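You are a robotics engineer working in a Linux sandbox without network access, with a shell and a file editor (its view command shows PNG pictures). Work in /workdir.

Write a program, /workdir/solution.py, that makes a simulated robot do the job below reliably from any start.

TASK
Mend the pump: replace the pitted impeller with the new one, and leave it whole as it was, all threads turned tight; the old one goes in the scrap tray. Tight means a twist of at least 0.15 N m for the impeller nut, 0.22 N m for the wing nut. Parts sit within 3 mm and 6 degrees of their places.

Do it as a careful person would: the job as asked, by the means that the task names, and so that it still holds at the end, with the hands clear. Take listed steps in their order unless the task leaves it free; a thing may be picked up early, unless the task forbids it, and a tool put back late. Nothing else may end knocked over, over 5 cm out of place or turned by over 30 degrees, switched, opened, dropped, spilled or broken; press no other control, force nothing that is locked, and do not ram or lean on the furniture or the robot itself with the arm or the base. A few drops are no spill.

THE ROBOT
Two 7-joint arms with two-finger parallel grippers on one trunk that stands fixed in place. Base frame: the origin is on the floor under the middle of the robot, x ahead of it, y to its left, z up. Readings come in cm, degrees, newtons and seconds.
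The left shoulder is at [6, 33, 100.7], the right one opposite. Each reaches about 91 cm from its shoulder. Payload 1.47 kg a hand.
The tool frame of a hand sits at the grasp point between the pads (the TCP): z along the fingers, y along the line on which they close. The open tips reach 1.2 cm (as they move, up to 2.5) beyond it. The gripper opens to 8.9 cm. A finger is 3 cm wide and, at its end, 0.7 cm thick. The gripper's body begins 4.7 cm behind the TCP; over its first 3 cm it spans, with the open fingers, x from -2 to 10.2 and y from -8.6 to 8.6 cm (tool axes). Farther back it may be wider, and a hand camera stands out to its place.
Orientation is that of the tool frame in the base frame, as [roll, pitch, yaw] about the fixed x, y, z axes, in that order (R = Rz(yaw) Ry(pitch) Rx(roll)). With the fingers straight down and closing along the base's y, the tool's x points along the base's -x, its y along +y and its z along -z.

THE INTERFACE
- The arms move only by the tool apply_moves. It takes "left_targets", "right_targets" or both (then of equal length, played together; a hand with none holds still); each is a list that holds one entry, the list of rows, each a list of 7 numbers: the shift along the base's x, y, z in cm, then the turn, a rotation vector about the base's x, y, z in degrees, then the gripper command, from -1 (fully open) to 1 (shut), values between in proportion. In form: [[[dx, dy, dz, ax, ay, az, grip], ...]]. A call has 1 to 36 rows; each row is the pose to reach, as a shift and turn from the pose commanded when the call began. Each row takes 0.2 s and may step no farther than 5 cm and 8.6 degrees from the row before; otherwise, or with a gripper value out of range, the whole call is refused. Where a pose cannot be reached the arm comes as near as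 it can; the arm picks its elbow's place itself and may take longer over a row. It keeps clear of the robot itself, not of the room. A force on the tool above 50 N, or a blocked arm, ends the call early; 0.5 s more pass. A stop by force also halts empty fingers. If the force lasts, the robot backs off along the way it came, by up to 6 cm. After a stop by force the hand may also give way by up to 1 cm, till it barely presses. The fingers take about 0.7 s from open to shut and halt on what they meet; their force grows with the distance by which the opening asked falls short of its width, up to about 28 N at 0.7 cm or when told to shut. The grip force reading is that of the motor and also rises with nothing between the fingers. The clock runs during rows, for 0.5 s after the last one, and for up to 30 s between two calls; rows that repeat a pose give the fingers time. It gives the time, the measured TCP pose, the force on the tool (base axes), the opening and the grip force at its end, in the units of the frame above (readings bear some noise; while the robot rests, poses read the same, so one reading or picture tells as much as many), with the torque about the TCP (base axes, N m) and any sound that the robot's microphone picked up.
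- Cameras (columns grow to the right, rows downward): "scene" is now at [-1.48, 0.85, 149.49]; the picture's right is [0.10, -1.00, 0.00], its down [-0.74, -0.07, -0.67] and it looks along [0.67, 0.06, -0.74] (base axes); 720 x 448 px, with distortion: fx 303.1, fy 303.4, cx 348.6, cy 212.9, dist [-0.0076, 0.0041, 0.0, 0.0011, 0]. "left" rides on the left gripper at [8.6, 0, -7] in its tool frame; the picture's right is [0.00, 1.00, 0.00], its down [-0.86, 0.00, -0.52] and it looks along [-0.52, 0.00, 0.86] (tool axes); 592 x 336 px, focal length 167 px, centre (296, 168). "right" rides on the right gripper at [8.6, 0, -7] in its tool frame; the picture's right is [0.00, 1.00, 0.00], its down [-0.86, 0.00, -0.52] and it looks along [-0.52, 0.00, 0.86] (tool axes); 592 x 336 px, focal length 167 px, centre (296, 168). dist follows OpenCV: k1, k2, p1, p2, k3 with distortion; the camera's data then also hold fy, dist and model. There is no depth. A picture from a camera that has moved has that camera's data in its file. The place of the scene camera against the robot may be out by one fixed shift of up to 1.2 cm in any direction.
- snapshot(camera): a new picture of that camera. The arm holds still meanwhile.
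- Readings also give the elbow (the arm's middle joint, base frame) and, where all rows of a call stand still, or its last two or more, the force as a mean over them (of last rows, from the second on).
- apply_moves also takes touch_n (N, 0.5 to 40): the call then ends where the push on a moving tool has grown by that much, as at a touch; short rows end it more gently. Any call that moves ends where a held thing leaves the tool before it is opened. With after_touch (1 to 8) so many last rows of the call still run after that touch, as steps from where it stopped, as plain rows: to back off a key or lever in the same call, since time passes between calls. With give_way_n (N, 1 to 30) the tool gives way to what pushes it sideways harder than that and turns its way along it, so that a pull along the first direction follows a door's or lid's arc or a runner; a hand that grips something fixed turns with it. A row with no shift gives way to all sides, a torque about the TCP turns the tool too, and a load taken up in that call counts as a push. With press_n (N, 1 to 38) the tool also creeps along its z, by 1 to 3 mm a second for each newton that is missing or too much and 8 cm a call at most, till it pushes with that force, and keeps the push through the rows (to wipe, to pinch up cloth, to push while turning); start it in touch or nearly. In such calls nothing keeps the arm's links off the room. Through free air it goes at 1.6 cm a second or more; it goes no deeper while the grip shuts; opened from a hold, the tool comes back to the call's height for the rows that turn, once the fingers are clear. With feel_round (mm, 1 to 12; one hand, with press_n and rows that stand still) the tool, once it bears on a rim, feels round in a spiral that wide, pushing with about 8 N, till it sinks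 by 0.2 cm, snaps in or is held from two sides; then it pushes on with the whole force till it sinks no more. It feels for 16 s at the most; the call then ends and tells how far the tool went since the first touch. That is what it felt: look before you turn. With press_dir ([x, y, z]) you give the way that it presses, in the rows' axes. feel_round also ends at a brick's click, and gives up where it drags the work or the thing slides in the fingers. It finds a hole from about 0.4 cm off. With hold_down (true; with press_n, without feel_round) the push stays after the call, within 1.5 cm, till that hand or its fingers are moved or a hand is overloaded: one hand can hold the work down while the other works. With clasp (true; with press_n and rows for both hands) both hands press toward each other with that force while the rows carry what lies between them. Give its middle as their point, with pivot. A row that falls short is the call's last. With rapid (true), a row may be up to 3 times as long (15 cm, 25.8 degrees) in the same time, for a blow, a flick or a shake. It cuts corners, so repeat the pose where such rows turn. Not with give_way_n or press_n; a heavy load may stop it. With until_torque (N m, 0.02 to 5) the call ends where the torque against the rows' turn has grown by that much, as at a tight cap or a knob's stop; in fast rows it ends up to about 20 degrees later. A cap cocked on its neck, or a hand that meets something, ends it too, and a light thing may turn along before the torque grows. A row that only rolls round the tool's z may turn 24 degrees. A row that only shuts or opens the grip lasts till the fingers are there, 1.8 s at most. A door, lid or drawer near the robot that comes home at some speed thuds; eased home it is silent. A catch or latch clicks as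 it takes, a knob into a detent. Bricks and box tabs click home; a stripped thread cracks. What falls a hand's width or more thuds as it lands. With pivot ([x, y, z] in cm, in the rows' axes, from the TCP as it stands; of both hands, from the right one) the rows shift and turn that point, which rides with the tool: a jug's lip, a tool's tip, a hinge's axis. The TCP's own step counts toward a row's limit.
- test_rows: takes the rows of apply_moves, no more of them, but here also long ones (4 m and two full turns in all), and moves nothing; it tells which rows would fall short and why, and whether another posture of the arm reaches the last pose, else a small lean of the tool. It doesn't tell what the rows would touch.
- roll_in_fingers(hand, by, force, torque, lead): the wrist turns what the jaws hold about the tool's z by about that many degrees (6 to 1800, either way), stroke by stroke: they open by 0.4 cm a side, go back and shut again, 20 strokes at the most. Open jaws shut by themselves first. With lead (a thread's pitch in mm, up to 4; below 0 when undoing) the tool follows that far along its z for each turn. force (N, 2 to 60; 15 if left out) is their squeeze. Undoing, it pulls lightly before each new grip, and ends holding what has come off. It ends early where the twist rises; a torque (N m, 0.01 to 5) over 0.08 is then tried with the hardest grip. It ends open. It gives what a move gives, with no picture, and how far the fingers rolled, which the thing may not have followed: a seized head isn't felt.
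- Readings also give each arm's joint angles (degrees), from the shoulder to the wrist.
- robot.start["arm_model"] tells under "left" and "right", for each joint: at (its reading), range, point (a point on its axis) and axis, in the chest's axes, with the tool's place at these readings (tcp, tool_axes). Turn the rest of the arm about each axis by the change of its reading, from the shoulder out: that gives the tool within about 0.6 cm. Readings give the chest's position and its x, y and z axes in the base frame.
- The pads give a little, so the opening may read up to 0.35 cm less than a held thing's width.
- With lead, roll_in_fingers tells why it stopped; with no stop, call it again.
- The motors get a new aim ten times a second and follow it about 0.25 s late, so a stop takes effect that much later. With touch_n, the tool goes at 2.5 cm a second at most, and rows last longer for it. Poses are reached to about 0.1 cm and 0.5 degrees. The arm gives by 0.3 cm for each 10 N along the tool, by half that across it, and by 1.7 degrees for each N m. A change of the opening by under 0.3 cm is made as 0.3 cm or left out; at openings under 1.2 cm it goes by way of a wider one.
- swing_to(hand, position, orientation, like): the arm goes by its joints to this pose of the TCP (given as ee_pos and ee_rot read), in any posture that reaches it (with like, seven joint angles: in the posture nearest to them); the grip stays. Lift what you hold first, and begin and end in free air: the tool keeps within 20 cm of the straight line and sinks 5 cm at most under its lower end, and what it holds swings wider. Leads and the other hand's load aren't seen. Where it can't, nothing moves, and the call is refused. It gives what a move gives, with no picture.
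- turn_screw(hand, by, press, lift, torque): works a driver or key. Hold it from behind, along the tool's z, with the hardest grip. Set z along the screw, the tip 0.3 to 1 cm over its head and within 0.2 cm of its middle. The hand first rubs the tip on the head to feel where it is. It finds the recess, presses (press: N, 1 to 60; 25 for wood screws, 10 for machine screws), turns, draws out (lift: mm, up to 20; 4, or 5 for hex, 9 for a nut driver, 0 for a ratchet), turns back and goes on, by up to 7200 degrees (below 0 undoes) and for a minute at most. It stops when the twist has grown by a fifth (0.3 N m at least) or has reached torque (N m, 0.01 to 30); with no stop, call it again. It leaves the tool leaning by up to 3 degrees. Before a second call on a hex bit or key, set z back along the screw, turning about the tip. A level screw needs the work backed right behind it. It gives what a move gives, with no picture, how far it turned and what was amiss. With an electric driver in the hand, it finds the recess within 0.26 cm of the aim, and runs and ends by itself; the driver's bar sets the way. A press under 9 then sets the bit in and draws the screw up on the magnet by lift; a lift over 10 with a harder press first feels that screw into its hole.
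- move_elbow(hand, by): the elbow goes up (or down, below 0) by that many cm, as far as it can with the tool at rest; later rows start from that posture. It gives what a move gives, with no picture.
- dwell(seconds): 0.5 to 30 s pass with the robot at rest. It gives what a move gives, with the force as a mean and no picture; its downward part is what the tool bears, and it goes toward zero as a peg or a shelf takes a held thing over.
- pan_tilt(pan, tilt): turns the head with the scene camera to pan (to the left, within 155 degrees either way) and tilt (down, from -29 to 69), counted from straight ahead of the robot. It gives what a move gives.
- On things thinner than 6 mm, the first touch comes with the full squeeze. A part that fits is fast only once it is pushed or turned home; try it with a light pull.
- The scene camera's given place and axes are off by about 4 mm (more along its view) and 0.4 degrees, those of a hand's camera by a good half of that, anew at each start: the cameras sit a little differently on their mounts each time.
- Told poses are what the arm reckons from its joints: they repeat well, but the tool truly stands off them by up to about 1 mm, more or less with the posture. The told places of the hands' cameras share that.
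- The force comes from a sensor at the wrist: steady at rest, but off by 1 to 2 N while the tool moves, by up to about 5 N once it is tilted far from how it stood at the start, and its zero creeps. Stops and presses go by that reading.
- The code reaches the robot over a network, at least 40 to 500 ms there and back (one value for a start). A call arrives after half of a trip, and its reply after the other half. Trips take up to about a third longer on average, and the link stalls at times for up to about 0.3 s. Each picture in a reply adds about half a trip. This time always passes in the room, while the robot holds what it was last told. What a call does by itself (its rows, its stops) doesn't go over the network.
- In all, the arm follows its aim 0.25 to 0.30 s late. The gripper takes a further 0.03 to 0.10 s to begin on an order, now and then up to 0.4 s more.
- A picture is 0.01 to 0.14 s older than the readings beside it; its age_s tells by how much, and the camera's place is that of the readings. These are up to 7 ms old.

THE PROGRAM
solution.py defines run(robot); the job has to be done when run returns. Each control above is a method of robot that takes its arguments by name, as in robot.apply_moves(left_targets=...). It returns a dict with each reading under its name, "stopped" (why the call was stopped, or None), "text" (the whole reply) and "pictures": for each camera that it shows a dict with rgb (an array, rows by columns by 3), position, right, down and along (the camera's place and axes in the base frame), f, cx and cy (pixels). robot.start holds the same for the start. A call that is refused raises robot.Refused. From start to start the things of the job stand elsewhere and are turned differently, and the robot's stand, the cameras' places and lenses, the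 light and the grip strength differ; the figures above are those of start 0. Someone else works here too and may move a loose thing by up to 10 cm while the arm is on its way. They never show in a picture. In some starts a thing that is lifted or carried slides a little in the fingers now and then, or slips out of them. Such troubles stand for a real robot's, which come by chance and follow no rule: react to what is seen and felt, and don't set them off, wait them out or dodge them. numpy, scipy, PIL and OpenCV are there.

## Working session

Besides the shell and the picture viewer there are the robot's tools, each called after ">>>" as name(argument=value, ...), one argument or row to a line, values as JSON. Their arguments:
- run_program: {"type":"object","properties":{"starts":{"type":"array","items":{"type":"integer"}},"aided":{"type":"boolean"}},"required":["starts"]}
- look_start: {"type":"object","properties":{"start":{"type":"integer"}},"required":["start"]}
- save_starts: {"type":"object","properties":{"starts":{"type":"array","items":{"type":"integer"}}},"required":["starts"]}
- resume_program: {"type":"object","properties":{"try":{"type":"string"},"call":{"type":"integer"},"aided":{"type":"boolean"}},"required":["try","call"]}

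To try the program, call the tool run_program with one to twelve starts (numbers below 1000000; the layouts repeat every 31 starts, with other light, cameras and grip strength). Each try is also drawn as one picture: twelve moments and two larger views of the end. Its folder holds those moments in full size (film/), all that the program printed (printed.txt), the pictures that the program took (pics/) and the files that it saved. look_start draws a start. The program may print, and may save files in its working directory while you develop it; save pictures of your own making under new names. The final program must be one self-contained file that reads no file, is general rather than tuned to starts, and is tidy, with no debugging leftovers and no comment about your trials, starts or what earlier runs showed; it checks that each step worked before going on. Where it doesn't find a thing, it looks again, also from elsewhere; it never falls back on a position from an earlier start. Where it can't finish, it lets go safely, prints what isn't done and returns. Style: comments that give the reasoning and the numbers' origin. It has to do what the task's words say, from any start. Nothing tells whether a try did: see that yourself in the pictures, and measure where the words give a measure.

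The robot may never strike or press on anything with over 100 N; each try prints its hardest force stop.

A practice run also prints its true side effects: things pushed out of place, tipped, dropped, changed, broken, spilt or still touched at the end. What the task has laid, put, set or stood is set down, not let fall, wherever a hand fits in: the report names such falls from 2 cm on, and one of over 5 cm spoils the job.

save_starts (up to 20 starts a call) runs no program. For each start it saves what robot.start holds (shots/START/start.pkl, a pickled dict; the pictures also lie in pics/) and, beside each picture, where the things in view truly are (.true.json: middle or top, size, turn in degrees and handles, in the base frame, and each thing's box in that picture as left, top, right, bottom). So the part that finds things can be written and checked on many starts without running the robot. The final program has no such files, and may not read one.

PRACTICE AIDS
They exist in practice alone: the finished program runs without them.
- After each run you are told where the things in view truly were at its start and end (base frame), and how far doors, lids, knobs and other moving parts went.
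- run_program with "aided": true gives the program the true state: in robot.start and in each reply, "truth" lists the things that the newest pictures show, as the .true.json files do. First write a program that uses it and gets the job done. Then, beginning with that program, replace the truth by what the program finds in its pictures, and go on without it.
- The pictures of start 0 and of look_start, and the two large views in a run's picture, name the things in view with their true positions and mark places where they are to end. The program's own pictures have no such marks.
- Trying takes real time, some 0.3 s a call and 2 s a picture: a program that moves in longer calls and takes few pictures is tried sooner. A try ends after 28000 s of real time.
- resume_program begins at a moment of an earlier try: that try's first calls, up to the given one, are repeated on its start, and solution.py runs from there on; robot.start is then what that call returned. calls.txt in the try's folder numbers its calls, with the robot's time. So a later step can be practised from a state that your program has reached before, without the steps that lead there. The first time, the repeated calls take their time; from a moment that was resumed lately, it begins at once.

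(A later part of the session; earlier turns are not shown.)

>>> run_program(
  starts=[2,3,4,5,7,8,9,10,11,12,13,14],
  aided=true,
)

```text
start 2: the program ran to its end; ended at 1018 s after 425 calls; force stops 0; side effects: none; picture: runs/018_start2/film.png
truly, at the start (base frame, cm): new impeller middle [67.2, -23.6, 75.3], turned 14.0 degrees; pump cover middle [68.0, 0.0, 83.2], turned -90.0 degrees; impeller nut middle [68.0, 0.0, 83.2], turned -90.0 degrees; wing nut middle [68.0, 6.8, 83.4], turned -90.0 degrees; wing nut middle [68.0, -6.8, 83.4], turned -90.0 degrees; scrap tray top [61.7, 19.3, 74.4], turned -55.0 degrees
truly, at the end (base frame, cm): pump cover middle [68.1, 0.0, 83.2], turned -90.0 degrees; impeller nut middle [68.0, 0.0, 83.2], turned -68.0 degrees; wing nut middle [68.0, 6.8, 83.4], turned -104.0 degrees; wing nut middle [68.0, -6.8, 83.4], turned 115.0 degrees; pitted impeller middle [61.6, 19.0, 75.7], turned -75.0 degrees; scrap tray top [61.7, 19.3, 74.4], turned -55.0 degrees; scrap tray middle [61.7, 19.3, 75.5], turned -55.0 degrees
0, 0.0] Tz 0.09 w 1.55 g 26.5 q -17 91  
            T wing nut [68.0, 6.8] foot 82.3 yaw -91.0 tilt 0
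  #416 1004 screw_on>tighten l n2 [ 0.  0.  0. -4.]  -> [68.01, 6.76, 85.05] [-179.8, 0.0, 70.6] F[3.0, 0.7, -0.1] Tz 0.09 w 1.6 g 25.5 q -16 87  
            T wing nut [68.0, 6.8] foot 82.3 yaw -92.0 tilt 0
  #417 1005 screw_on>tighten l n2 [ 0.  0.  0. -4.]  -> [68.01, 6.74, 85.04] [-179.8, 0.0, 66.6] F[3.8, -1.6, -0.3] Tz 0.12 w 1.6 g 26.0 q -16 84  
            T wing nut [68.0, 6.8] foot 82.3 yaw -93.0 tilt 0
  #418 1006 screw_on>tighten l n2 [ 0.  0.  0. -4.]  -> [68.0, 6.74, 85.05] [-179.8, 0.1, 62.9] F[3.0, -0.6, -0.2] Tz 0.17 w 1.6 g 26.0 q -15 80  
            T wing nut [68.0, 6.8] foot 82.3 yaw -97.0 tilt 0
  #419 1008 screw_on>tighten l n2 [ 0.  0.  0. -4.]  -> [68.01, 6.74, 85.05] [-179.9, 0.2, 59.1] F[3.2, -0.6, -0.2] Tz 0.26 w 1.6 g 26.1 q -14 76  
            T wing nut [68.0, 6.8] foot 82.3 yaw -100.0 tilt 0
  #420 1009 screw_on>tighten l n2 [ 0.  0.  0. -4.]  -> [68.0, 6.74, 85.05] [179.9, 0.1, 55.1] F[4.0, -1.0, 0.0] Tz 0.36 w 1.6 g 25.8 q -13 73  
            T wing nut [68.0, 6.8] foot 82.3 yaw -103.0 tilt 0
  #421 1010 screw_on>inspect l n1 [0. 0. 0. 0.]  -> [67.96, 6.72, 85.01] [-179.7, 0.4, 54.4] F[0.6, -0.2, -0.1] Tz -0.04 w 4.6 g 0.1 q -13 72  
            T wing nut [68.0, 6.8] foot 82.3 yaw -104.0 tilt 0
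  #422 1012 screw_on>inspect l n2 [ 0.   0.   3.5 -0. ]  -> [67.95, 6.76, 88.52] [-179.9, 0.2, 54.5] F[0.8, -0.2, -0.5] Tz -0.04 w 4.6 g 0.0 q -14 72  
  #423 VIEW 54 screw_on>inspect
      match v54 WING_NUT near [ 67.99   6.78  82.28 413.84] r0.1 -> 0.65 [ 67.99   6.84  82.28 436.34]
      fit v54 WING_NUT from [ 67.99   6.78  82.28 436.34] -> [ 67.99   6.78  82.22 436.13] q 0.82 
      match v54 WING_NUT near [ 67.99   6.78  82.68 413.84] r0.1 -> 0.58 [ 68.05   6.9   82.68 436.34]
      fit v54 WING_NUT from [ 67.99   6.78  82.68 436.34] -> [ 67.99   6.78  82.3  436.12] q 0.87 
      match v54 WING_NUT near [ 67.99   6.78  83.08 413.84] r0.1 -> 0.47 [ 68.11   6.84  83.08 436.34]
      fit v54 WING_NUT from [ 67.99   6.78  83.08 436.34] -> [ 68.     6.78  82.41 436.14] q 0.88 
  #424 1014 withdraw>let_go>rise l n1 [ 0.    0.    0.96 -0.  ]  -> [67.93, 6.77, 89.48] [-179.9, 0.2, 54.5] F[0.6, -0.2, -0.2] Tz -0.04 w 4.6 g 0.1 q -14 73  
  #425 1018 withdraw>rest l n17 [-28.    31.17  13.21  31.25]  -> [39.95, 37.88, 102.75] [-179.9, 0.1, 85.5] F[0.6, -0.4, -0.1] Tz -0.04 w 4.6 g 0.1 q -26 90  
The pump is mended.
END t 1017.8

start 3: the program ran to its end; ended at 957 s after 427 calls; force stops 0; side effects: none; picture: runs/018_start3/film.png
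truly, at the start (base frame, cm): new impeller middle [70.8, -10.7, 75.3], turned 76.0 degrees; pump cover middle [68.0, 5.0, 83.2], turned -90.0 degrees; impeller nut middle [68.0, 5.0, 83.2], turned -90.0 degrees; wing nut middle [68.0, 11.8, 83.4], turned -90.0 degrees; wing nut middle [68.0, -1.8, 83.4], turned -90.0 degrees; scrap tray top [68.9, 28.4, 74.4], turned -79.0 degrees; scrap tray middle [68.9, 28.4, 75.5], turned -79.0 degrees
truly, at the end (base frame, cm): pump cover middle [68.1, 5.0, 83.2], turned -90.0 degrees; impeller nut middle [68.0, 5.0, 83.2], turned -58.0 degrees; wing nut middle [68.0, 11.8, 83.4], turned 83.0 degrees; wing nut middle [68.0, -1.8, 83.4], turned 126.0 degrees; pitted impeller middle [69.0, 28.4, 75.7], turned -90.0 degrees; scrap tray top [68.9, 28.4, 74.4], turned -79.0 degrees; scrap tray middle [68.9, 28.4, 75.5], turned -79.0 degrees
, 0.6] Tz 0.12 w 1.56 g 27.7 q -4 99  
            T wing nut [68.0, 11.8] foot 82.3 yaw 94.0 tilt 0
  #417 944 screw_on>tighten l n2 [ 0.  0.  0. -4.]  -> [67.99, 11.86, 85.16] [179.9, 0.1, 77.7] F[0.7, -0.9, 0.6] Tz 0.11 w 1.56 g 27.5 q -4 95  
            T wing nut [68.0, 11.8] foot 82.3 yaw 93.0 tilt 0
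  #418 945 screw_on>tighten l n2 [ 0.  0.  0. -4.]  -> [67.99, 11.86, 85.16] [179.8, 0.1, 73.8] F[-0.3, -1.1, 2.3] Tz 0.12 w 1.56 g 27.5 q -3 91  
  #419 946 screw_on>tighten l n2 [ 0.  0.  0. -4.]  -> [67.99, 11.85, 85.16] [179.8, 0.1, 69.9] F[0.4, -0.9, 2.7] Tz 0.18 w 1.56 g 27.8 q -2 88  
            T wing nut [68.0, 11.8] foot 82.3 yaw 90.0 tilt 0
  #420 947 screw_on>tighten l n2 [ 0.  0.  0. -4.]  -> [67.99, 11.85, 85.16] [179.7, 0.1, 66.2] F[-0.1, -1.0, 2.8] Tz 0.23 w 1.56 g 27.6 q -2 84  
            T wing nut [68.0, 11.8] foot 82.3 yaw 86.0 tilt 0
  #421 948 screw_on>tighten l n2 [ 0.  0.  0. -4.]  -> [67.99, 11.85, 85.16] [179.9, -0.1, 62.2] F[-0.9, -1.3, 3.3] Tz 0.37 w 1.56 g 27.6 q -1 81  
            T wing nut [68.0, 11.8] foot 82.3 yaw 83.0 tilt 0
  #422 949 screw_on>inspect l n1 [0. 0. 0. 0.]  -> [67.96, 11.85, 85.11] [179.9, -0.1, 61.6] F[0.4, -1.0, 0.3] Tz -0.01 w 4.55 g 0.0 q -1 80  
  #423 950 screw_on>inspect l n2 [ 0.   0.   3.5 -0. ]  -> [67.97, 11.86, 88.55] [179.9, -0.1, 61.6] F[-0.1, -1.3, -0.3] Tz 0.0 w 4.55 g 0.0 q -1 80  
  #424 VIEW 57 screw_on>inspect
      match v57 WING_NUT near [ 67.95  11.78  82.39 241.16] r0.1 -> 0.52 [ 67.95  11.72  82.39 263.66]
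      fit v57 WING_NUT from [ 67.95  11.78  82.39 263.66] -> [ 67.95  11.78  82.42 263.14] q 0.80 
      match v57 WING_NUT near [ 67.95  11.78  82.79 241.16] r0.1 -> 0.48 [ 68.01  11.84  82.79 256.16]
      fit v57 WING_NUT from [ 67.95  11.78  82.79 256.16] -> [ 67.95  11.78  82.5  262.13] q 0.89 
      match v57 WING_NUT near [ 67.95  11.78  83.19 241.16] r0.1 -> 0.41 [ 68.07  11.84  83.19 256.16]
      fit v57 WING_NUT from [ 67.95  11.78  83.19 256.16] -> [ 67.96  11.78  82.65 261.59] q 0.74 
  #425 952 withdraw>let_go l n1 [0. 0. 0. 0.]  -> [68.01, 11.85, 88.61] [179.9, -0.1, 61.6] F[0.3, -1.1, 0.2] Tz 0.0 w 4.55 g 0.1 q -1 80  
  #426 953 withdraw>let_go>rise l n1 [0.   0.   0.99 0.  ]  -> [67.99, 11.87, 89.53] [179.8, -0.1, 61.6] F[0.1, -1.6, -0.2] Tz 0.0 w 4.55 g 0.1 q -1 80  
  #427 957 withdraw>rest l n16 [-27.96  26.22  13.1   27.27]  -> [39.97, 38.07, 102.65] [-180.0, -0.2, 88.8] F[0.5, -1.2, 0.6] Tz 0.01 w 4.55 g 0.2 q -12 86  
The pump is mended.
END t 956.6

start 4: the program ran to its end; ended at 1012 s after 405 calls; force stops 0; side effects: none; picture: runs/018_start4/film.png
truly, at the start (base frame, cm): new impeller middle [58.2, -27.9, 75.3], turned -1.0 degrees; pump cover middle [68.0, 0.0, 83.2], turned -90.0 degrees; impeller nut middle [68.0, 0.0, 83.2], turned -90.0 degrees; wing nut middle [68.0, 6.8, 83.4], turned -90.0 degrees; wing nut middle [68.0, -6.8, 83.4], turned -90.0 degrees; scrap tray top [67.8, 21.9, 74.4], turned -73.0 degrees; scrap tray middle [67.8, 21.9, 75.5], turned -73.0 degrees
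truly, at the end (base frame, cm): pump cover middle [68.1, 0.0, 83.2], turned -90.0 degrees; impeller nut middle [68.0, 0.0, 83.2], turned -51.0 degrees; wing nut middle [68.0, 6.8, 83.4], turned 80.0 degrees; wing nut middle [68.0, -6.8, 83.4], turned 121.0 degrees; pitted impeller middle [67.7, 22.0, 75.7], turned -90.0 degrees; scrap tray top [67.8, 21.9, 74.4], turned -73.0 degrees; scrap tray middle [67.8, 21.9, 75.5], turned -73.0 degrees
crew_on>tighten l n2 [ 0.  0.  0. -4.]  -> [68.01, 6.79, 85.17] [-179.9, 0.3, 75.7] F[-1.1, -0.2, 2.4] Tz 0.18 w 1.55 g 27.7 q -6 96  
            T wing nut [68.0, 6.8] foot 82.3 yaw 91.0 tilt 0
  #396 997 screw_on>tighten l n2 [ 0.  0.  0. -4.]  -> [68.01, 6.75, 85.17] [-179.9, 0.3, 71.5] F[-0.5, -0.1, 2.7] Tz 0.13 w 1.55 g 28.3 q -6 92  
            T wing nut [68.0, 6.8] foot 82.3 yaw 90.0 tilt 0
  #397 998 screw_on>tighten l n2 [ 0.  0.  0. -4.]  -> [68.01, 6.75, 85.18] [-179.9, 0.2, 67.6] F[-0.2, -0.3, 3.1] Tz 0.21 w 1.55 g 27.7 q -5 88  
            T wing nut [68.0, 6.8] foot 82.3 yaw 87.0 tilt 0
  #398 1000 screw_on>tighten l n2 [ 0.  0.  0. -4.]  -> [68.01, 6.75, 85.18] [-179.9, 0.2, 63.8] F[0.1, -0.5, 2.9] Tz 0.28 w 1.55 g 27.5 q -4 85  
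            T wing nut [68.0, 6.8] foot 82.3 yaw 84.0 tilt 0
  #399 1001 screw_on>tighten l n2 [ 0.  0.  0. -4.]  -> [68.01, 6.75, 85.18] [-179.9, 0.2, 59.9] F[-0.1, -0.6, 3.2] Tz 0.33 w 1.55 g 28.0 q -4 81  
            T wing nut [68.0, 6.8] foot 82.3 yaw 81.0 tilt 0
  #400 1003 screw_on>inspect l n1 [0. 0. 0. 0.]  -> [68.04, 6.8, 85.08] [-179.9, 0.2, 59.2] F[0.1, -0.4, 0.6] Tz 0.01 w 4.55 g 0.0 q -3 81  
            T wing nut [68.0, 6.8] foot 82.3 yaw 80.0 tilt 0
  #401 1004 screw_on>inspect l n2 [ 0.   0.   3.5 -0. ]  -> [68.04, 6.8, 88.55] [-179.9, 0.2, 59.2] F[0.2, -0.2, 0.3] Tz 0.0 w 4.55 g 0.1 q -4 81  
  #402 VIEW 52 screw_on>inspect
      match v52 WING_NUT near [ 68.05   6.84  82.36 239.56] r0.1 -> 0.60 [ 68.12   6.9   82.36 254.56]
      fit v52 WING_NUT from [ 68.05   6.84  82.36 254.56] -> [ 68.06   6.84  82.32 259.76] q 0.85 
      match v52 WING_NUT near [ 68.05   6.84  82.76 239.56] r0.1 -> 0.55 [ 68.12   6.97  82.76 254.56]
      fit v52 WING_NUT from [ 68.05   6.84  82.76 254.56] -> [ 68.06   6.84  82.4  259.91] q 0.93 
      match v52 WING_NUT near [ 68.05   6.84  83.16 239.56] r0.1 -> 0.45 [ 68.18   6.9   83.16 254.56]
      fit v52 WING_NUT from [ 68.05   6.84  83.16 254.56] -> [ 68.06   6.84  82.51 259.72] q 0.85 
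  #403 1006 withdraw>let_go l n1 [0. 0. 0. 0.]  -> [68.05, 6.78, 88.56] [-179.9, 0.2, 59.2] F[0.1, -0.3, 0.5] Tz 0.0 w 4.55 g 0.0 q -4 81  
  #404 1007 withdraw>let_go>rise l n1 [0.   0.   0.97 0.  ]  -> [68.03, 6.8, 89.53] [-179.9, 0.2, 59.2] F[0.2, -0.4, 0.5] Tz 0.01 w 4.55 g 0.2 q -4 81  
  #405 1012 withdraw>rest l n17 [-28.1   31.17  13.15  31.22]  -> [39.93, 38.01, 102.68] [179.8, 0.3, 90.4] F[0.3, -0.5, 0.7] Tz 0.0 w 4.55 g 0.1 q -16 89  
The pump is mended.
END t 1011.7

start 5: the program ran to its end; ended at 942 s after 381 calls; force stops 0; side effects: none; picture: runs/018_start5/film.png
truly, at the start (base frame, cm): new impeller middle [63.4, -24.2, 75.3], turned 162.0 degrees; pump cover middle [68.0, -10.0, 83.2], turned -90.0 degrees; wing nut middle [68.0, -3.2, 83.4], turned -90.0 degrees; wing nut middle [68.0, -16.8, 83.4], turned -90.0 degrees; scrap tray top [64.2, 5.0, 74.4], turned 12.0 degrees; scrap tray middle [64.2, 5.0, 75.5], turned 12.0 degrees
truly, at the end (base frame, cm): new impeller middle [68.0, -10.0, 81.1], turned -151.0 degrees; pump cover middle [68.1, -10.0, 83.2], turned -90.0 degrees; wing nut middle [68.0, -3.2, 83.4], turned 127.0 degrees; wing nut middle [68.0, -16.8, 83.4], turned 114.0 degrees; pitted impeller middle [64.2, 4.9, 75.7], turned -89.0 degrees; scrap tray top [64.2, 5.0, 74.4], turned 12.0 degrees
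 139.0 tilt 0
  #371 926 screw_on>tighten r n2 [ 0.  0.  0. -4.]  -> [67.95, -3.16, 85.21] [180.0, -0.1, 121.3] F[0.4, -0.5, 2.5] Tz 0.14 w 1.57 g 27.6 q 21 -88  
            T wing nut [68.0, -3.2] foot 82.3 yaw 138.0 tilt 0
  #372 928 screw_on>tighten r n2 [ 0.  0.  0. -4.]  -> [67.96, -3.17, 85.21] [179.9, -0.1, 117.5] F[-0.1, -0.7, 2.5] Tz 0.19 w 1.57 g 27.6 q 20 -84  
            T wing nut [68.0, -3.2] foot 82.3 yaw 137.0 tilt 0
  #373 929 screw_on>tighten r n2 [ 0.  0.  0. -4.]  -> [67.97, -3.18, 85.21] [-180.0, -0.2, 113.6] F[-0.7, -0.9, 2.8] Tz 0.22 w 1.57 g 28.3 q 20 -81  
            T wing nut [68.0, -3.2] foot 82.3 yaw 134.0 tilt 0
  #374 930 screw_on>tighten r n2 [ 0.  0.  0. -4.]  -> [67.97, -3.18, 85.21] [-180.0, -0.2, 109.9] F[0.3, -0.2, 2.4] Tz 0.27 w 1.57 g 28.2 q 19 -78  
            T wing nut [68.0, -3.2] foot 82.3 yaw 130.0 tilt 0
  #375 932 screw_on>tighten r n2 [ 0.  0.  0. -4.]  -> [67.97, -3.18, 85.21] [179.9, -0.3, 106.1] F[0.2, -0.7, 2.6] Tz 0.41 w 1.57 g 27.9 q 18 -74  
            T wing nut [68.0, -3.2] foot 82.3 yaw 127.0 tilt 0
  #376 933 screw_on>inspect r n1 [0. 0. 0. 0.]  -> [67.95, -3.21, 85.14] [180.0, -0.1, 105.1] F[0.2, -0.2, 0.0] Tz 0.0 w 4.55 g 0.1 q 18 -73  
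  #377 934 screw_on>inspect r n2 [0.  0.  3.5 0. ]  -> [67.89, -3.16, 88.64] [179.9, -0.1, 105.2] F[0.2, 0.2, -0.2] Tz -0.01 w 4.55 g 0.1 q 18 -73  
  #378 VIEW 48 screw_on>inspect
      match v48 WING_NUT near [ 67.98  -3.21  82.39 286.83] r0.1 -> 0.65 [ 68.04  -3.27  82.39 301.83]
      fit v48 WING_NUT from [ 67.98  -3.21  82.39 301.83] -> [ 67.98  -3.21  82.37 304.11] q 0.84 
      match v48 WING_NUT near [ 67.98  -3.21  82.79 286.83] r0.1 -> 0.61 [ 67.98  -3.08  82.79 301.83]
      fit v48 WING_NUT from [ 67.98  -3.21  82.79 301.83] -> [ 67.98  -3.2   82.45 304.14] q 0.85 
      match v48 WING_NUT near [ 67.98  -3.21  83.19 286.83] r0.1 -> 0.53 [ 68.04  -3.08  83.19 301.83]
      fit v48 WING_NUT from [ 67.98  -3.21  83.19 301.83] -> [ 67.98  -3.2   82.53 304.03] q 0.75 
  #379 936 withdraw>let_go r n1 [0. 0. 0. 0.]  -> [67.89, -3.19, 88.6] [-180.0, -0.1, 105.1] F[0.3, 0.0, 0.1] Tz -0.01 w 4.55 g 0.1 q 18 -73  
  #380 937 withdraw>let_go>rise r n1 [ 0.    0.    0.97 -0.  ]  -> [67.92, -3.21, 89.63] [179.9, -0.1, 105.1] F[0.2, -0.2, 0.1] Tz 0.0 w 4.55 g 0.0 q 18 -74  
  #381 942 withdraw>rest r n18 [-27.91 -34.8   13.11 -34.07]  -> [39.99, -38.03, 102.7] [179.9, -0.2, 71.1] F[0.3, -0.1, 0.4] Tz -0.01 w 4.55 g 0.1 q 3 -81  
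The pump is mended.
END t 941.6

start 7: the program ran to its end; ended at 932 s after 427 calls; force stops 0; side effects: none; picture: runs/018_start7/film.png
truly, at the start (base frame, cm): new impeller middle [60.4, -11.8, 75.3], turned -15.0 degrees; pump cover middle [68.0, 0.0, 83.2], turned -90.0 degrees; wing nut middle [68.0, 6.8, 83.4], turned -90.0 degrees; wing nut middle [68.0, -6.8, 83.4], turned -90.0 degrees; scrap tray top [60.3, 15.1, 74.4], turned 17.0 degrees; scrap tray middle [60.3, 15.1, 75.5], turned 17.0 degrees
truly, at the end (base frame, cm): pump cover middle [68.0, 0.0, 83.2], turned -90.0 degrees; wing nut middle [68.0, 6.8, 83.4], turned 77.0 degrees; wing nut middle [68.0, -6.8, 83.4], turned 118.0 degrees; pitted impeller middle [60.2, 15.2, 75.7], turned -45.0 degrees; scrap tray top [60.3, 15.1, 74.4], turned 17.0 degrees; scrap tray middle [60.3, 15.1, 75.5], turned 17.0 degrees
, 74.9] F[3.8, 0.2, 0.1] Tz 0.14 w 1.56 g 27.6 q -28 87  
            T wing nut [68.0, 6.8] foot 82.3 yaw 91.0 tilt 0
  #417 919 screw_on>tighten l n2 [ 0.  0.  0. -4.]  -> [68.03, 6.83, 85.12] [180.0, 0.2, 71.0] F[3.4, 0.2, -0.6] Tz 0.14 w 1.56 g 27.7 q -28 83  
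  #418 920 screw_on>tighten l n2 [ 0.  0.  0. -4.]  -> [68.03, 6.82, 85.13] [-179.8, 0.1, 67.2] F[2.8, 0.9, 1.1] Tz 0.21 w 1.56 g 28.1 q -27 80  
            T wing nut [68.0, 6.8] foot 82.3 yaw 88.0 tilt 0
  #419 921 screw_on>tighten l n2 [ 0.  0.  0. -4.]  -> [68.03, 6.81, 85.13] [-179.9, 0.1, 63.1] F[3.4, 0.6, 1.2] Tz 0.29 w 1.56 g 28.1 q -26 76  
            T wing nut [68.0, 6.8] foot 82.3 yaw 84.0 tilt 0
  #420 922 screw_on>tighten l n2 [ 0.  0.  0. -4.]  -> [68.03, 6.82, 85.13] [-179.9, 0.1, 59.6] F[3.9, 0.5, 1.6] Tz 0.31 w 1.56 g 27.5 q -26 73  
            T wing nut [68.0, 6.8] foot 82.3 yaw 81.0 tilt 0
  #421 923 screw_on>tighten l n2 [ 0.  0.  0. -4.]  -> [68.01, 6.82, 85.14] [180.0, -0.1, 55.5] F[4.6, -0.1, 0.8] Tz 0.34 w 1.61 g 27.7 q -25 69  
            T wing nut [68.0, 6.8] foot 82.3 yaw 77.0 tilt 0
  #422 924 screw_on>inspect l n1 [0. 0. 0. 0.]  -> [67.93, 6.83, 85.05] [-179.6, 0.3, 54.9] F[0.2, 0.1, 0.1] Tz 0.01 w 4.61 g 0.1 q -25 68  
  #423 925 screw_on>inspect l n2 [0.  0.  3.5 0. ]  -> [68.0, 6.8, 88.58] [-179.7, 0.2, 55.0] F[0.6, 0.2, -0.3] Tz 0.01 w 4.61 g 0.0 q -25 69  
  #424 VIEW 56 screw_on>inspect
      match v56 WING_NUT near [ 67.97   6.88  82.37 234.96] r0.1 -> 0.59 [ 67.97   6.82  82.37 257.46]
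      fit v56 WING_NUT from [ 67.97   6.88  82.37 257.46] -> [ 67.98   6.88  82.34 258.21] q 0.82 
      match v56 WING_NUT near [ 67.97   6.88  82.77 234.96] r0.1 -> 0.54 [ 68.1    6.95  82.77 257.46]
      fit v56 WING_NUT from [ 67.97   6.88  82.77 257.46] -> [ 67.98   6.88  82.41 258.35] q 0.84 
      match v56 WING_NUT near [ 67.97   6.88  83.17 234.96] r0.1 -> 0.44 [ 68.1    6.95  83.17 257.46]
      fit v56 WING_NUT from [ 67.97   6.88  83.17 257.46] -> [ 67.98   6.88  82.54 258.84] q 0.77 
  #425 927 withdraw>let_go l n1 [0. 0. 0. 0.]  -> [67.97, 6.8, 88.54] [-179.7, 0.2, 54.9] F[0.4, 0.1, -0.2] Tz 0.01 w 4.61 g 0.0 q -25 69  
  #426 928 withdraw>let_go>rise l n1 [0.   0.   0.97 0.  ]  -> [67.93, 6.81, 89.46] [-179.6, 0.3, 55.0] F[0.8, 0.4, -0.2] Tz 0.02 w 4.61 g 0.1 q -25 69  
  #427 932 withdraw>rest l n17 [-27.99  31.15  13.12  31.23]  -> [39.94, 37.93, 102.59] [180.0, 0.3, 85.7] F[0.5, 0.2, -0.4] Tz 0.01 w 4.61 g 0.0 q -36 96  
The pump is mended.
END t 931.8

start 8: the program ran to its end; ended at 1025 s after 399 calls; force stops 0; side effects: none; picture: runs/018_start8/film.png
truly, at the start (base frame, cm): new impeller middle [78.1, 0.7, 75.3], turned -103.0 degrees; pump cover middle [68.0, 10.0, 83.2], turned -90.0 degrees; impeller nut middle [68.0, 10.0, 83.2], turned -90.0 degrees; wing nut middle [68.0, 16.8, 83.4], turned -90.0 degrees; wing nut middle [68.0, 3.2, 83.4], turned -90.0 degrees; scrap tray top [69.9, 28.2, 74.4], turned -114.0 degrees
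truly, at the end (base frame, cm): pump cover middle [68.0, 10.0, 83.2], turned -90.0 degrees; impeller nut middle [68.0, 10.0, 83.2], turned -44.0 degrees; wing nut middle [68.0, 16.8, 83.4], turned 84.0 degrees; wing nut middle [68.0, 3.2, 83.4], turned 76.0 degrees; pitted impeller middle [70.0, 28.0, 75.7], turned -106.0 degrees; scrap tray top [69.9, 28.2, 74.4], turned -114.0 degrees; scrap tray middle [69.9, 28.2, 75.5], turned -114.0 degrees
99.0 tilt 0
  #389 1009 screw_on>tighten l n2 [ 0.  0.  0. -4.]  -> [68.01, 16.81, 85.14] [-179.9, 0.0, 78.4] F[-0.5, -0.1, 0.2] Tz 0.15 w 1.57 g 27.7 q -13 88  
            T wing nut [68.0, 16.8] foot 82.3 yaw 98.0 tilt 0
  #390 1010 screw_on>tighten l n2 [ 0.  0.  0. -4.]  -> [68.01, 16.81, 85.14] [-179.9, 0.0, 74.5] F[0.1, -0.2, 0.1] Tz 0.17 w 1.57 g 27.8 q -12 84  
            T wing nut [68.0, 16.8] foot 82.3 yaw 95.0 tilt 0
  #391 1012 screw_on>tighten l n2 [ 0.  0.  0. -4.]  -> [68.01, 16.81, 85.14] [-179.9, 0.0, 70.7] F[-0.4, -0.9, 0.0] Tz 0.25 w 1.57 g 28.0 q -12 80  
            T wing nut [68.0, 16.8] foot 82.3 yaw 91.0 tilt 0
  #392 1013 screw_on>tighten l n2 [ 0.  0.  0. -4.]  -> [68.01, 16.81, 85.14] [-179.9, 0.0, 66.7] F[0.2, 0.0, 0.0] Tz 0.3 w 1.57 g 27.6 q -11 77  
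            T wing nut [68.0, 16.8] foot 82.3 yaw 88.0 tilt 0
  #393 1015 screw_on>tighten l n2 [ 0.  0.  0. -4.]  -> [68.01, 16.81, 85.14] [-179.9, 0.0, 62.8] F[-0.2, -0.2, 1.7] Tz 0.45 w 1.57 g 27.8 q -10 73  
            T wing nut [68.0, 16.8] foot 82.3 yaw 84.0 tilt 0
  #394 1016 screw_on>inspect l n1 [0. 0. 0. 0.]  -> [68.0, 16.8, 85.03] [-179.9, 0.0, 62.2] F[0.1, -0.1, 0.0] Tz 0.0 w 4.59 g 0.0 q -10 73  
  #395 1017 screw_on>inspect l n2 [ 0.   0.   3.5 -0. ]  -> [68.03, 16.81, 88.6] [-179.9, 0.0, 62.2] F[0.0, -0.2, -0.2] Tz -0.01 w 4.59 g 0.1 q -10 73  
  #396 VIEW 55 screw_on>inspect
      match v55 WING_NUT near [ 68.05  16.8   82.36 242.05] r0.1 -> 0.48 [ 68.11  16.93  82.36 257.05]
      fit v55 WING_NUT from [ 68.05  16.8   82.36 257.05] -> [ 68.05  16.8   82.37 263.25] q 0.81 
      match v55 WING_NUT near [ 68.05  16.8   82.76 242.05] r0.1 -> 0.45 [ 68.11  16.93  82.76 257.05]
      fit v55 WING_NUT from [ 68.05  16.8   82.76 257.05] -> [ 68.05  16.8   82.44 263.36] q 0.81 
      match v55 WING_NUT near [ 68.05  16.8   83.16 242.05] r0.1 -> 0.38 [ 68.11  16.93  83.16 257.05]
      fit v55 WING_NUT from [ 68.05  16.8   83.16 257.05] -> [ 68.06  16.8   82.56 263.06] q 0.69 
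  #397 1020 withdraw>let_go l n1 [0. 0. 0. 0.]  -> [68.04, 16.8, 88.61] [-179.9, 0.0, 62.2] F[-0.1, -0.1, -0.1] Tz -0.01 w 4.59 g 0.2 q -10 73  
  #398 1021 withdraw>let_go>rise l n1 [ 0.    0.    0.98 -0.  ]  -> [68.0, 16.79, 89.5] [-179.8, 0.0, 62.2] F[-0.1, 0.0, -0.4] Tz -0.01 w 4.59 g 0.0 q -11 73  
  #399 1025 withdraw>rest l n15 [-28.06  21.25  13.13  23.04]  -> [39.98, 38.08, 102.68] [-179.9, 0.2, 85.1] F[-0.1, -0.3, -0.3] Tz -0.01 w 4.59 g 0.2 q -18 85  
The pump is mended.
END t 1024.6

start 9: the program ran to its end; ended at 868 s after 425 calls; force stops 0; side effects: none; picture: runs/018_start9/film.png
truly, at the start (base frame, cm): new impeller middle [57.4, -2.0, 75.3], turned -79.0 degrees; pump cover middle [68.0, 0.0, 83.2], turned -90.0 degrees; wing nut middle [68.0, 6.8, 83.4], turned -90.0 degrees; wing nut middle [68.0, -6.8, 83.4], turned -90.0 degrees; scrap tray top [71.5, 26.8, 74.4], turned -124.0 degrees
truly, at the end (base frame, cm): pump cover middle [68.0, 0.1, 83.2], turned -90.0 degrees; impeller nut middle [68.0, 0.0, 83.2], turned -158.0 degrees; wing nut middle [59.6, 13.1, 75.1], turned 96.0 degrees; wing nut middle [58.0, -14.0, 75.1], turned -148.0 degrees; pitted impeller middle [71.7, 27.1, 75.7], turned -90.0 degrees; scrap tray top [71.5, 26.8, 74.4], turned -124.0 degrees; scrap tray middle [71.5, 26.8, 75.5], turned -124.0 degrees
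rew_on>fetch>pick_up r n1 [0. 0. 0. 0.]  -> [58.8, -14.55, 77.2] [179.8, -20.0, 32.8] F[-0.7, 0.7, -0.4] Tz -0.07 w 1.44 g 28.2 q 14 -14  
            T wing nut [59.5, -14.1] foot 74.0 yaw -148.0 tilt 0
  #416 851 screw_on>fetch>pick_up>rise r n5 [ 0.    0.   12.37 -0.  ]  -> [58.75, -14.52, 89.6] [179.9, -20.0, 32.8] F[-0.4, 0.3, -0.6] Tz -0.04 w 1.44 g 28.0 q 20 -17  
            T wing nut [59.5, -14.0] foot 86.4 yaw -148.0 tilt 0
  #417 VIEW 72 screw_on>fetch>park>overview
      match v72 TRAY near [71.67 27.21 74.08 52.5 ] r14 -> 0.71 [71.67 27.21 74.08 60.  ]
  #418 853 screw_on>fetch>park>set_down>travel r n1 [-1.52  0.03  0.    0.  ]  -> [57.21, -14.53, 89.57] [179.8, -20.0, 32.8] F[-0.2, 0.4, -0.7] Tz -0.04 w 1.44 g 27.4 q 20 -18  
            T wing nut [58.0, -14.0] foot 86.4 yaw -148.0 tilt 0
  #419 854 screw_on>fetch>park>set_down r n4 [ 0.    0.   -7.87 -0.  ]  -> [57.26, -14.51, 81.69] [179.8, -20.0, 32.9] F[-1.0, 0.3, -0.6] Tz -0.05 w 1.44 g 28.1 q 17 -15  
            T wing nut [58.0, -14.0] foot 78.5 yaw -148.0 tilt 0
  #420 860 screw_on>fetch>park>set_down r n21 [ 0.   0.  -5.1  0. ] {'touch_n': 2.5} -> [57.29, -14.47, 77.17] [179.8, -20.0, 32.9] F[-0.8, 0.1, -0.6] Tz -0.04 w 1.44 g 28.1 q 14 -13 stopped in row 21 (right hand): the force on the tool changed by as much as was asked; the 
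            T wing nut [58.0, -14.0] foot 74.0 yaw -148.0 tilt 0
  #421 861 screw_on>fetch>park>set_down r n1 [0. 0. 0. 0.]  -> [57.29, -14.47, 77.17] [179.8, -20.0, 32.9] F[-0.8, 0.2, -0.8] Tz -0.05 w 4.6 g 0.1 q 14 -13  
            T wing nut [58.0, -14.0] foot 74.0 yaw -148.0 tilt 0
  #422 862 screw_on>fetch>park>set_down r n2 [ 0.  0.  5. -0.]  -> [57.29, -14.47, 82.23] [179.8, -20.1, 32.8] F[-1.0, 0.3, -0.6] Tz -0.05 w 4.6 g 0.0 q 18 -15  
  #423 VIEW 73 screw_on>fetch>park>set_down>resight
      match v73 WING_NUT near [  58.    -14.     74.08 2192.8 ] r4 -> 0.89 [  58.06  -14.06   74.08 2192.8 ]
      fit v73 WING_NUT from [  58.06  -14.06   74.08 2192.8 ] -> [  58.05  -14.01   74.08 2192.54] q 0.86 
Trouble in the step 'tighten a wing nut': the hand found no way to it.
  #424 864 withdraw>let_go>rise r n3 [ 0.    0.    7.39 -0.  ]  -> [57.21, -14.51, 89.52] [179.8, -20.0, 32.8] F[-0.2, 0.6, -0.6] Tz -0.05 w 4.6 g 0.1 q 21 -18  
  #425 868 withdraw>rest r n13 [-17.34 -23.53  13.12 -27.92]  -> [39.99, -38.08, 102.72] [-179.7, 0.2, 4.6] F[-0.2, 0.4, -0.2] Tz -0.01 w 4.6 g 0.1 q 5 -16  
Not done: tighten a wing nut; tighten a wing nut.
END t 867.5

start 10: the program ran to its end; ended at 562 s after 276 calls; force stops 0; side effects: none; picture: runs/018_start10/film.png
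truly, at the start (base frame, cm): new impeller middle [68.6, -24.9, 75.3], turned -157.0 degrees; pump cover middle [68.0, 10.0, 83.2], turned -90.0 degrees; wing nut middle [68.0, 16.8, 83.4], turned -90.0 degrees; wing nut middle [68.0, 3.2, 83.4], turned -90.0 degrees; scrap tray top [62.7, 24.8, 74.4], turned -12.0 degrees; scrap tray middle [62.7, 24.8, 75.5], turned -12.0 degrees
truly, at the end (base frame, cm): new impeller middle [68.0, 10.0, 81.1], turned 89.0 degrees; pump cover middle [58.1, 46.0, 75.8], turned -90.0 degrees; impeller nut middle [52.1, -3.5, 74.8], turned 46.0 degrees; wing nut middle [53.7, 5.6, 75.1], turned -142.0 degrees; wing nut middle [61.1, -3.5, 75.1], turned -110.0 degrees; pitted impeller middle [62.6, 25.0, 75.7], turned -45.0 degrees; scrap tray top [62.7, 24.8, 74.4], turned -12.0 degrees; scrap tray middle [62.7, 24.8, 75.5], turned -12.0 degrees
.1, 0.1] Tz -0.01 w 3.37 g 0.1 q 23 4  
  #267 550 screw_on>fetch>pick_up>travel l n2 [-3.8  -1.71  0.    0.  ]  -> [48.14, -5.15, 89.58] [-179.8, -0.1, -42.0] F[0.5, 0.1, -0.2] Tz -0.02 w 3.37 g 0.1 q 24 8  
  #268 VIEW 52 screw_on>fetch>pick_up>resight
      match v52 NUT near [  48.12   -5.24   74.07 2024.81] r13 -> 0.57 [  37.64   -4.1    74.07 2024.81]
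      fit v52 NUT from [  37.64   -4.1    74.07 2024.81] -> [  37.71   -3.98   74.07 2024.81] q 0.50 
  #269 552 screw_on>fetch>pick_up>travel l n5 [-10.43   1.22  -0.03   0.  ]  -> [37.69, -3.87, 89.45] [-179.8, -0.1, -42.1] F[0.5, 0.3, 0.1] Tz -0.01 w 3.37 g 0.0 q 28 11  
  #270 VIEW 53 screw_on>fetch>pick_up>resight
      match v53 NUT near [  37.71   -3.98   74.07 2024.81] r13 -> 0.40 [  25.12   -2.68   74.07 2024.81]
      fit v53 NUT from [  25.12   -2.68   74.07 2024.81] -> [  25.12   -2.68   74.07 2024.81] q 0.00 
Trouble in the step 'tighten the impeller nut': it is not where it was.
  #271 553 search>travel l n1 [0.  0.  0.1 0. ]  -> [37.75, -3.89, 89.59] [-179.8, 0.0, -42.0] F[0.3, 0.3, 0.0] Tz -0.02 w 3.37 g 0.0 q 28 11  
  #272 554 search l n1 [0. 0. 0. 0.]  -> [37.73, -3.97, 89.58] [-179.8, 0.0, -42.1] F[0.4, 0.1, 0.2] Tz 0.0 w 8.88 g 0.1 q 28 11  
  #273 VIEW 54 search
      match v54 NUT near [  37.68   -4.03   74.07 2024.81] r13 -> 0.34 [  34.84   -9.15   74.07 2024.81]
      fit v54 NUT from [  34.84   -9.15   74.07 2024.81] -> [  35.03   -9.12   74.07 2024.81] q 0.16 
  #274 558 search>travel l n13 [30.24 13.98 -0.03 29.04]  -> [67.96, 10.04, 89.58] [-179.9, 0.2, -13.2] F[0.1, 0.1, -0.2] Tz -0.02 w 8.88 g 0.1 q 12 12  
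  #275 VIEW 55 search
      match v55 NUT near [  67.93    9.95   82.47 2024.81] r0.1 -> 0.13 [  68.05    9.89   82.47 2024.81]
      match v55 NUT near [  67.93    9.95   82.87 2024.81] r0.1 -> 0.10 [  68.05    9.89   82.87 2024.81]
      match v55 NUT near [  67.93    9.95   83.27 2024.81] r0.1 -> 0.03 [  68.05    9.89   83.27 2024.81]
      match v55 NUT near [  67.94    9.98   74.07 2024.81] r13 -> 0.58 [  63.71    0.88   74.07 2024.81]
      fit v55 NUT from [  63.71    0.88   74.07 2024.81] -> [  63.81    0.86   74.07 2024.81] q 0.50 
Trouble in the step 'tighten the impeller nut': the hand found no way to it.
  #276 562 withdraw>rest l n17 [-27.94  28.01  13.09  28.74]  -> [40.0, 38.06, 102.7] [-179.9, -0.2, 15.6] F[0.5, -0.1, 0.1] Tz -0.02 w 8.88 g 0.0 q 1 7  
Not done: tighten the impeller nut; fit the cover; tighten a wing nut; tighten a wing nut.
END t 562.4

start 11: the program ran to its end; ended at 1092 s after 434 calls; force stops 0; side effects: none; picture: runs/018_start11/film.png
truly, at the start (base frame, cm): new impeller middle [56.0, -6.5, 75.3], turned -6.0 degrees; pump cover middle [68.0, 0.0, 83.2], turned -90.0 degrees; impeller nut middle [68.0, 0.0, 83.2], turned -90.0 degrees; wing nut middle [68.0, 6.8, 83.4], turned -90.0 degrees; wing nut middle [68.0, -6.8, 83.4], turned -90.0 degrees; scrap tray top [68.0, 20.0, 74.4], turned -143.0 degrees; scrap tray middle [68.0, 20.0, 75.5], turned -143.0 degrees
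truly, at the end (base frame, cm): pump cover middle [68.1, 0.0, 83.2], turned -90.0 degrees; wing nut middle [68.0, 6.8, 83.4], turned -105.0 degrees; wing nut middle [68.0, -6.8, 83.4], turned 120.0 degrees; pitted impeller middle [68.3, 20.0, 75.7], turned -90.0 degrees; scrap tray top [68.0, 20.0, 74.4], turned -143.0 degrees; scrap tray middle [68.0, 20.0, 75.5], turned -143.0 degrees
Tz 0.12 w 1.56 g 28.5 q -4 98  
  #424 1074 screw_on>tighten l n2 [ 0.  0.  0. -4.]  -> [67.97, 6.8, 85.09] [-179.9, 0.1, 72.9] F[0.4, -0.3, -0.5] Tz 0.12 w 1.56 g 28.2 q -4 94  
  #425 1075 screw_on>tighten l n2 [ 0.  0.  0. -4.]  -> [67.98, 6.81, 85.11] [-179.8, 0.1, 68.8] F[0.6, -0.6, -0.1] Tz 0.13 w 1.56 g 27.8 q -3 90  
            T wing nut [68.0, 6.8] foot 82.3 yaw -91.0 tilt 0
  #426 1077 screw_on>tighten l n2 [ 0.  0.  0. -4.]  -> [67.98, 6.81, 85.11] [-179.8, 0.1, 64.7] F[0.7, -0.6, -0.3] Tz 0.13 w 1.56 g 28.1 q -2 87  
            T wing nut [68.0, 6.8] foot 82.3 yaw -95.0 tilt 0
  #427 1079 screw_on>tighten l n2 [ 0.  0.  0. -4.]  -> [67.98, 6.81, 85.11] [-179.8, 0.1, 61.2] F[0.8, -0.2, 1.8] Tz 0.26 w 1.56 g 27.7 q -2 83  
            T wing nut [68.0, 6.8] foot 82.3 yaw -98.0 tilt 0
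  #428 1080 screw_on>tighten l n2 [ 0.  0.  0. -4.]  -> [67.98, 6.81, 85.11] [-179.7, 0.1, 57.2] F[-0.1, -0.6, 2.2] Tz 0.3 w 1.56 g 27.9 q -1 80  
            T wing nut [68.0, 6.8] foot 82.3 yaw -102.0 tilt 0
  #429 1082 screw_on>tighten l n2 [ 0.  0.  0. -4.]  -> [67.97, 6.81, 85.11] [-179.7, 0.1, 53.4] F[0.8, -0.7, 2.4] Tz 0.41 w 1.61 g 27.9 q -0 76  
            T wing nut [68.0, 6.8] foot 82.3 yaw -105.0 tilt 0
  #430 1083 screw_on>inspect l n1 [0. 0. 0. 0.]  -> [67.99, 6.8, 85.02] [-179.7, 0.1, 52.7] F[0.9, -0.2, -0.7] Tz 0.01 w 4.6 g 0.0 q -0 76  
  #431 1084 screw_on>inspect l n2 [ 0.   0.   3.5 -0. ]  -> [67.97, 6.81, 88.57] [-179.9, 0.0, 52.7] F[0.7, -0.5, -0.1] Tz 0.0 w 4.6 g 0.1 q -0 75  
  #432 VIEW 58 screw_on>inspect
      match v58 WING_NUT near [ 67.94   6.8   82.34 414.01] r0.1 -> 0.57 [ 67.94   6.86  82.34 429.01]
      fit v58 WING_NUT from [ 67.94   6.8   82.34 429.01] -> [ 67.94   6.8   82.41 433.45] q 0.86 
      match v58 WING_NUT near [ 67.94   6.8   82.74 414.01] r0.1 -> 0.52 [ 68.     6.92  82.74 429.01]
      fit v58 WING_NUT from [ 67.94   6.8   82.74 429.01] -> [ 67.94   6.8   82.47 433.61] q 0.90 
      match v58 WING_NUT near [ 67.94   6.8   83.14 414.01] r0.1 -> 0.45 [ 68.     6.92  83.14 429.01]
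      fit v58 WING_NUT from [ 67.94   6.8   83.14 429.01] -> [ 67.94   6.8   82.56 433.59] q 0.74 
  #433 1087 withdraw>let_go>rise l n1 [0.   0.   0.98 0.  ]  -> [67.96, 6.8, 89.56] [-179.9, 0.0, 52.7] F[0.6, -0.2, -0.6] Tz 0.01 w 4.6 g 0.0 q -0 75  
  #434 1091 withdraw>rest l n17 [-27.91  31.24  13.16  31.34]  -> [40.09, 38.05, 102.71] [-179.9, 0.2, 84.0] F[0.8, -0.7, -0.7] Tz 0.0 w 4.6 g 0.0 q -13 81  
The pump is mended.
END t 1091.3

start 12: the program ran to its end; ended at 977 s after 407 calls; force stops 0; side effects: none; picture: runs/018_start12/film.png
truly, at the start (base frame, cm): new impeller middle [69.7, -23.6, 75.3], turned -108.0 degrees; pump cover middle [68.0, 0.0, 83.2], turned -90.0 degrees; impeller nut middle [68.0, 0.0, 83.2], turned -90.0 degrees; wing nut middle [68.0, 6.8, 83.4], turned -90.0 degrees; wing nut middle [68.0, -6.8, 83.4], turned -90.0 degrees; scrap tray top [68.5, 21.2, 74.4], turned -104.0 degrees
truly, at the end (base frame, cm): pump cover middle [68.1, 0.0, 83.2], turned -90.0 degrees; impeller nut middle [68.0, 0.0, 83.2], turned -51.0 degrees; wing nut middle [68.0, 6.8, 83.4], turned 79.0 degrees; wing nut middle [68.0, -6.8, 83.4], turned 125.0 degrees; pitted impeller middle [68.6, 21.0, 75.7], turned -90.0 degrees; scrap tray top [68.5, 21.2, 74.4], turned -104.0 degrees; scrap tray middle [68.5, 21.2, 75.5], turned -104.0 degrees
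1, 0.3] Tz 0.1 w 1.56 g 27.8 q -11 100  
  #397 962 screw_on>tighten l n2 [ 0.  0.  0. -4.]  -> [67.99, 6.77, 85.09] [-180.0, -0.1, 77.3] F[-0.6, -0.7, 0.1] Tz 0.15 w 1.56 g 27.8 q -10 96  
            T wing nut [68.0, 6.8] foot 82.3 yaw 90.0 tilt 0
  #398 964 screw_on>tighten l n2 [ 0.  0.  0. -4.]  -> [67.99, 6.77, 85.11] [-180.0, -0.1, 73.1] F[-1.0, -0.4, 2.1] Tz 0.12 w 1.6 g 28.2 q -9 93  
  #399 965 screw_on>tighten l n2 [ 0.  0.  0. -4.]  -> [68.0, 6.76, 85.14] [179.9, -0.1, 69.2] F[-0.8, -0.5, 2.5] Tz 0.15 w 1.6 g 28.4 q -9 89  
            T wing nut [68.0, 6.8] foot 82.3 yaw 89.0 tilt 0
  #400 966 screw_on>tighten l n2 [ 0.  0.  0. -4.]  -> [68.0, 6.76, 85.14] [179.8, -0.1, 65.3] F[-0.9, -0.8, 2.7] Tz 0.22 w 1.6 g 28.2 q -8 85  
            T wing nut [68.0, 6.8] foot 82.3 yaw 85.0 tilt 0
  #401 967 screw_on>tighten l n2 [ 0.  0.  0. -4.]  -> [68.0, 6.77, 85.14] [179.8, -0.1, 61.5] F[-0.3, -1.2, 2.6] Tz 0.26 w 1.6 g 27.6 q -7 82  
            T wing nut [68.0, 6.8] foot 82.3 yaw 82.0 tilt 0
  #402 968 screw_on>tighten l n2 [ 0.  0.  0. -4.]  -> [68.0, 6.77, 85.14] [179.7, -0.1, 57.5] F[-0.6, -1.5, 2.7] Tz 0.36 w 1.6 g 27.8 q -6 78  
            T wing nut [68.0, 6.8] foot 82.3 yaw 79.0 tilt 0
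  #403 970 screw_on>inspect l n1 [0. 0. 0. 0.]  -> [67.99, 6.86, 85.05] [179.7, -0.1, 56.9] F[-0.5, -0.2, 0.1] Tz -0.01 w 4.6 g 0.1 q -6 77  
  #404 971 screw_on>inspect l n2 [ 0.   0.   3.5 -0. ]  -> [68.05, 6.83, 88.59] [179.7, -0.1, 57.0] F[-0.5, 0.0, -0.1] Tz -0.01 w 4.6 g 0.0 q -6 78  
  #405 VIEW 52 screw_on>inspect
      match v52 WING_NUT near [ 68.05   6.8   82.32 235.74] r0.1 -> 0.47 [ 67.99   6.86  82.32 258.24]
      fit v52 WING_NUT from [ 68.05   6.8   82.32 258.24] -> [ 68.05   6.8   82.31 257.98] q 0.75 
      match v52 WING_NUT near [ 68.05   6.8   82.72 235.74] r0.1 -> 0.43 [ 68.12   6.92  82.72 258.24]
      fit v52 WING_NUT from [ 68.05   6.8   82.72 258.24] -> [ 68.05   6.8   82.46 258.36] q 0.71 
      match v52 WING_NUT near [ 68.05   6.8   83.12 235.74] r0.1 -> 0.34 [ 68.12   6.92  83.12 258.24]
      fit v52 WING_NUT from [ 68.05   6.8   83.12 258.24] -> [ 68.06   6.8   82.63 258.73] q 0.52 
  #406 973 withdraw>let_go>rise l n1 [ 0.    0.    0.98 -0.  ]  -> [67.99, 6.82, 89.52] [179.7, -0.1, 57.0] F[-0.5, -0.1, -0.1] Tz 0.0 w 4.6 g 0.0 q -6 78  
  #407 977 withdraw>rest l n17 [-28.06  31.14  13.17  31.2 ]  -> [39.96, 37.99, 102.72] [180.0, 0.1, 88.2] F[-0.4, -0.3, -0.2] Tz -0.02 w 4.6 g 0.1 q -18 88  
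The pump is mended.
END t 977.0

start 13: the program ran to its end; ended at 723 s after 341 calls; force stops 0; side effects: none; picture: runs/018_start13/film.png
truly, at the start (base frame, cm): new impeller middle [56.0, -9.2, 75.3], turned 10.0 degrees; pump cover middle [68.0, -10.0, 83.2], turned -90.0 degrees; impeller nut middle [68.0, -10.0, 83.2], turned -90.0 degrees; wing nut middle [68.0, -3.2, 83.4], turned -90.0 degrees; wing nut middle [68.0, -16.8, 83.4], turned -90.0 degrees; scrap tray top [70.1, 18.6, 74.4], turned -84.0 degrees
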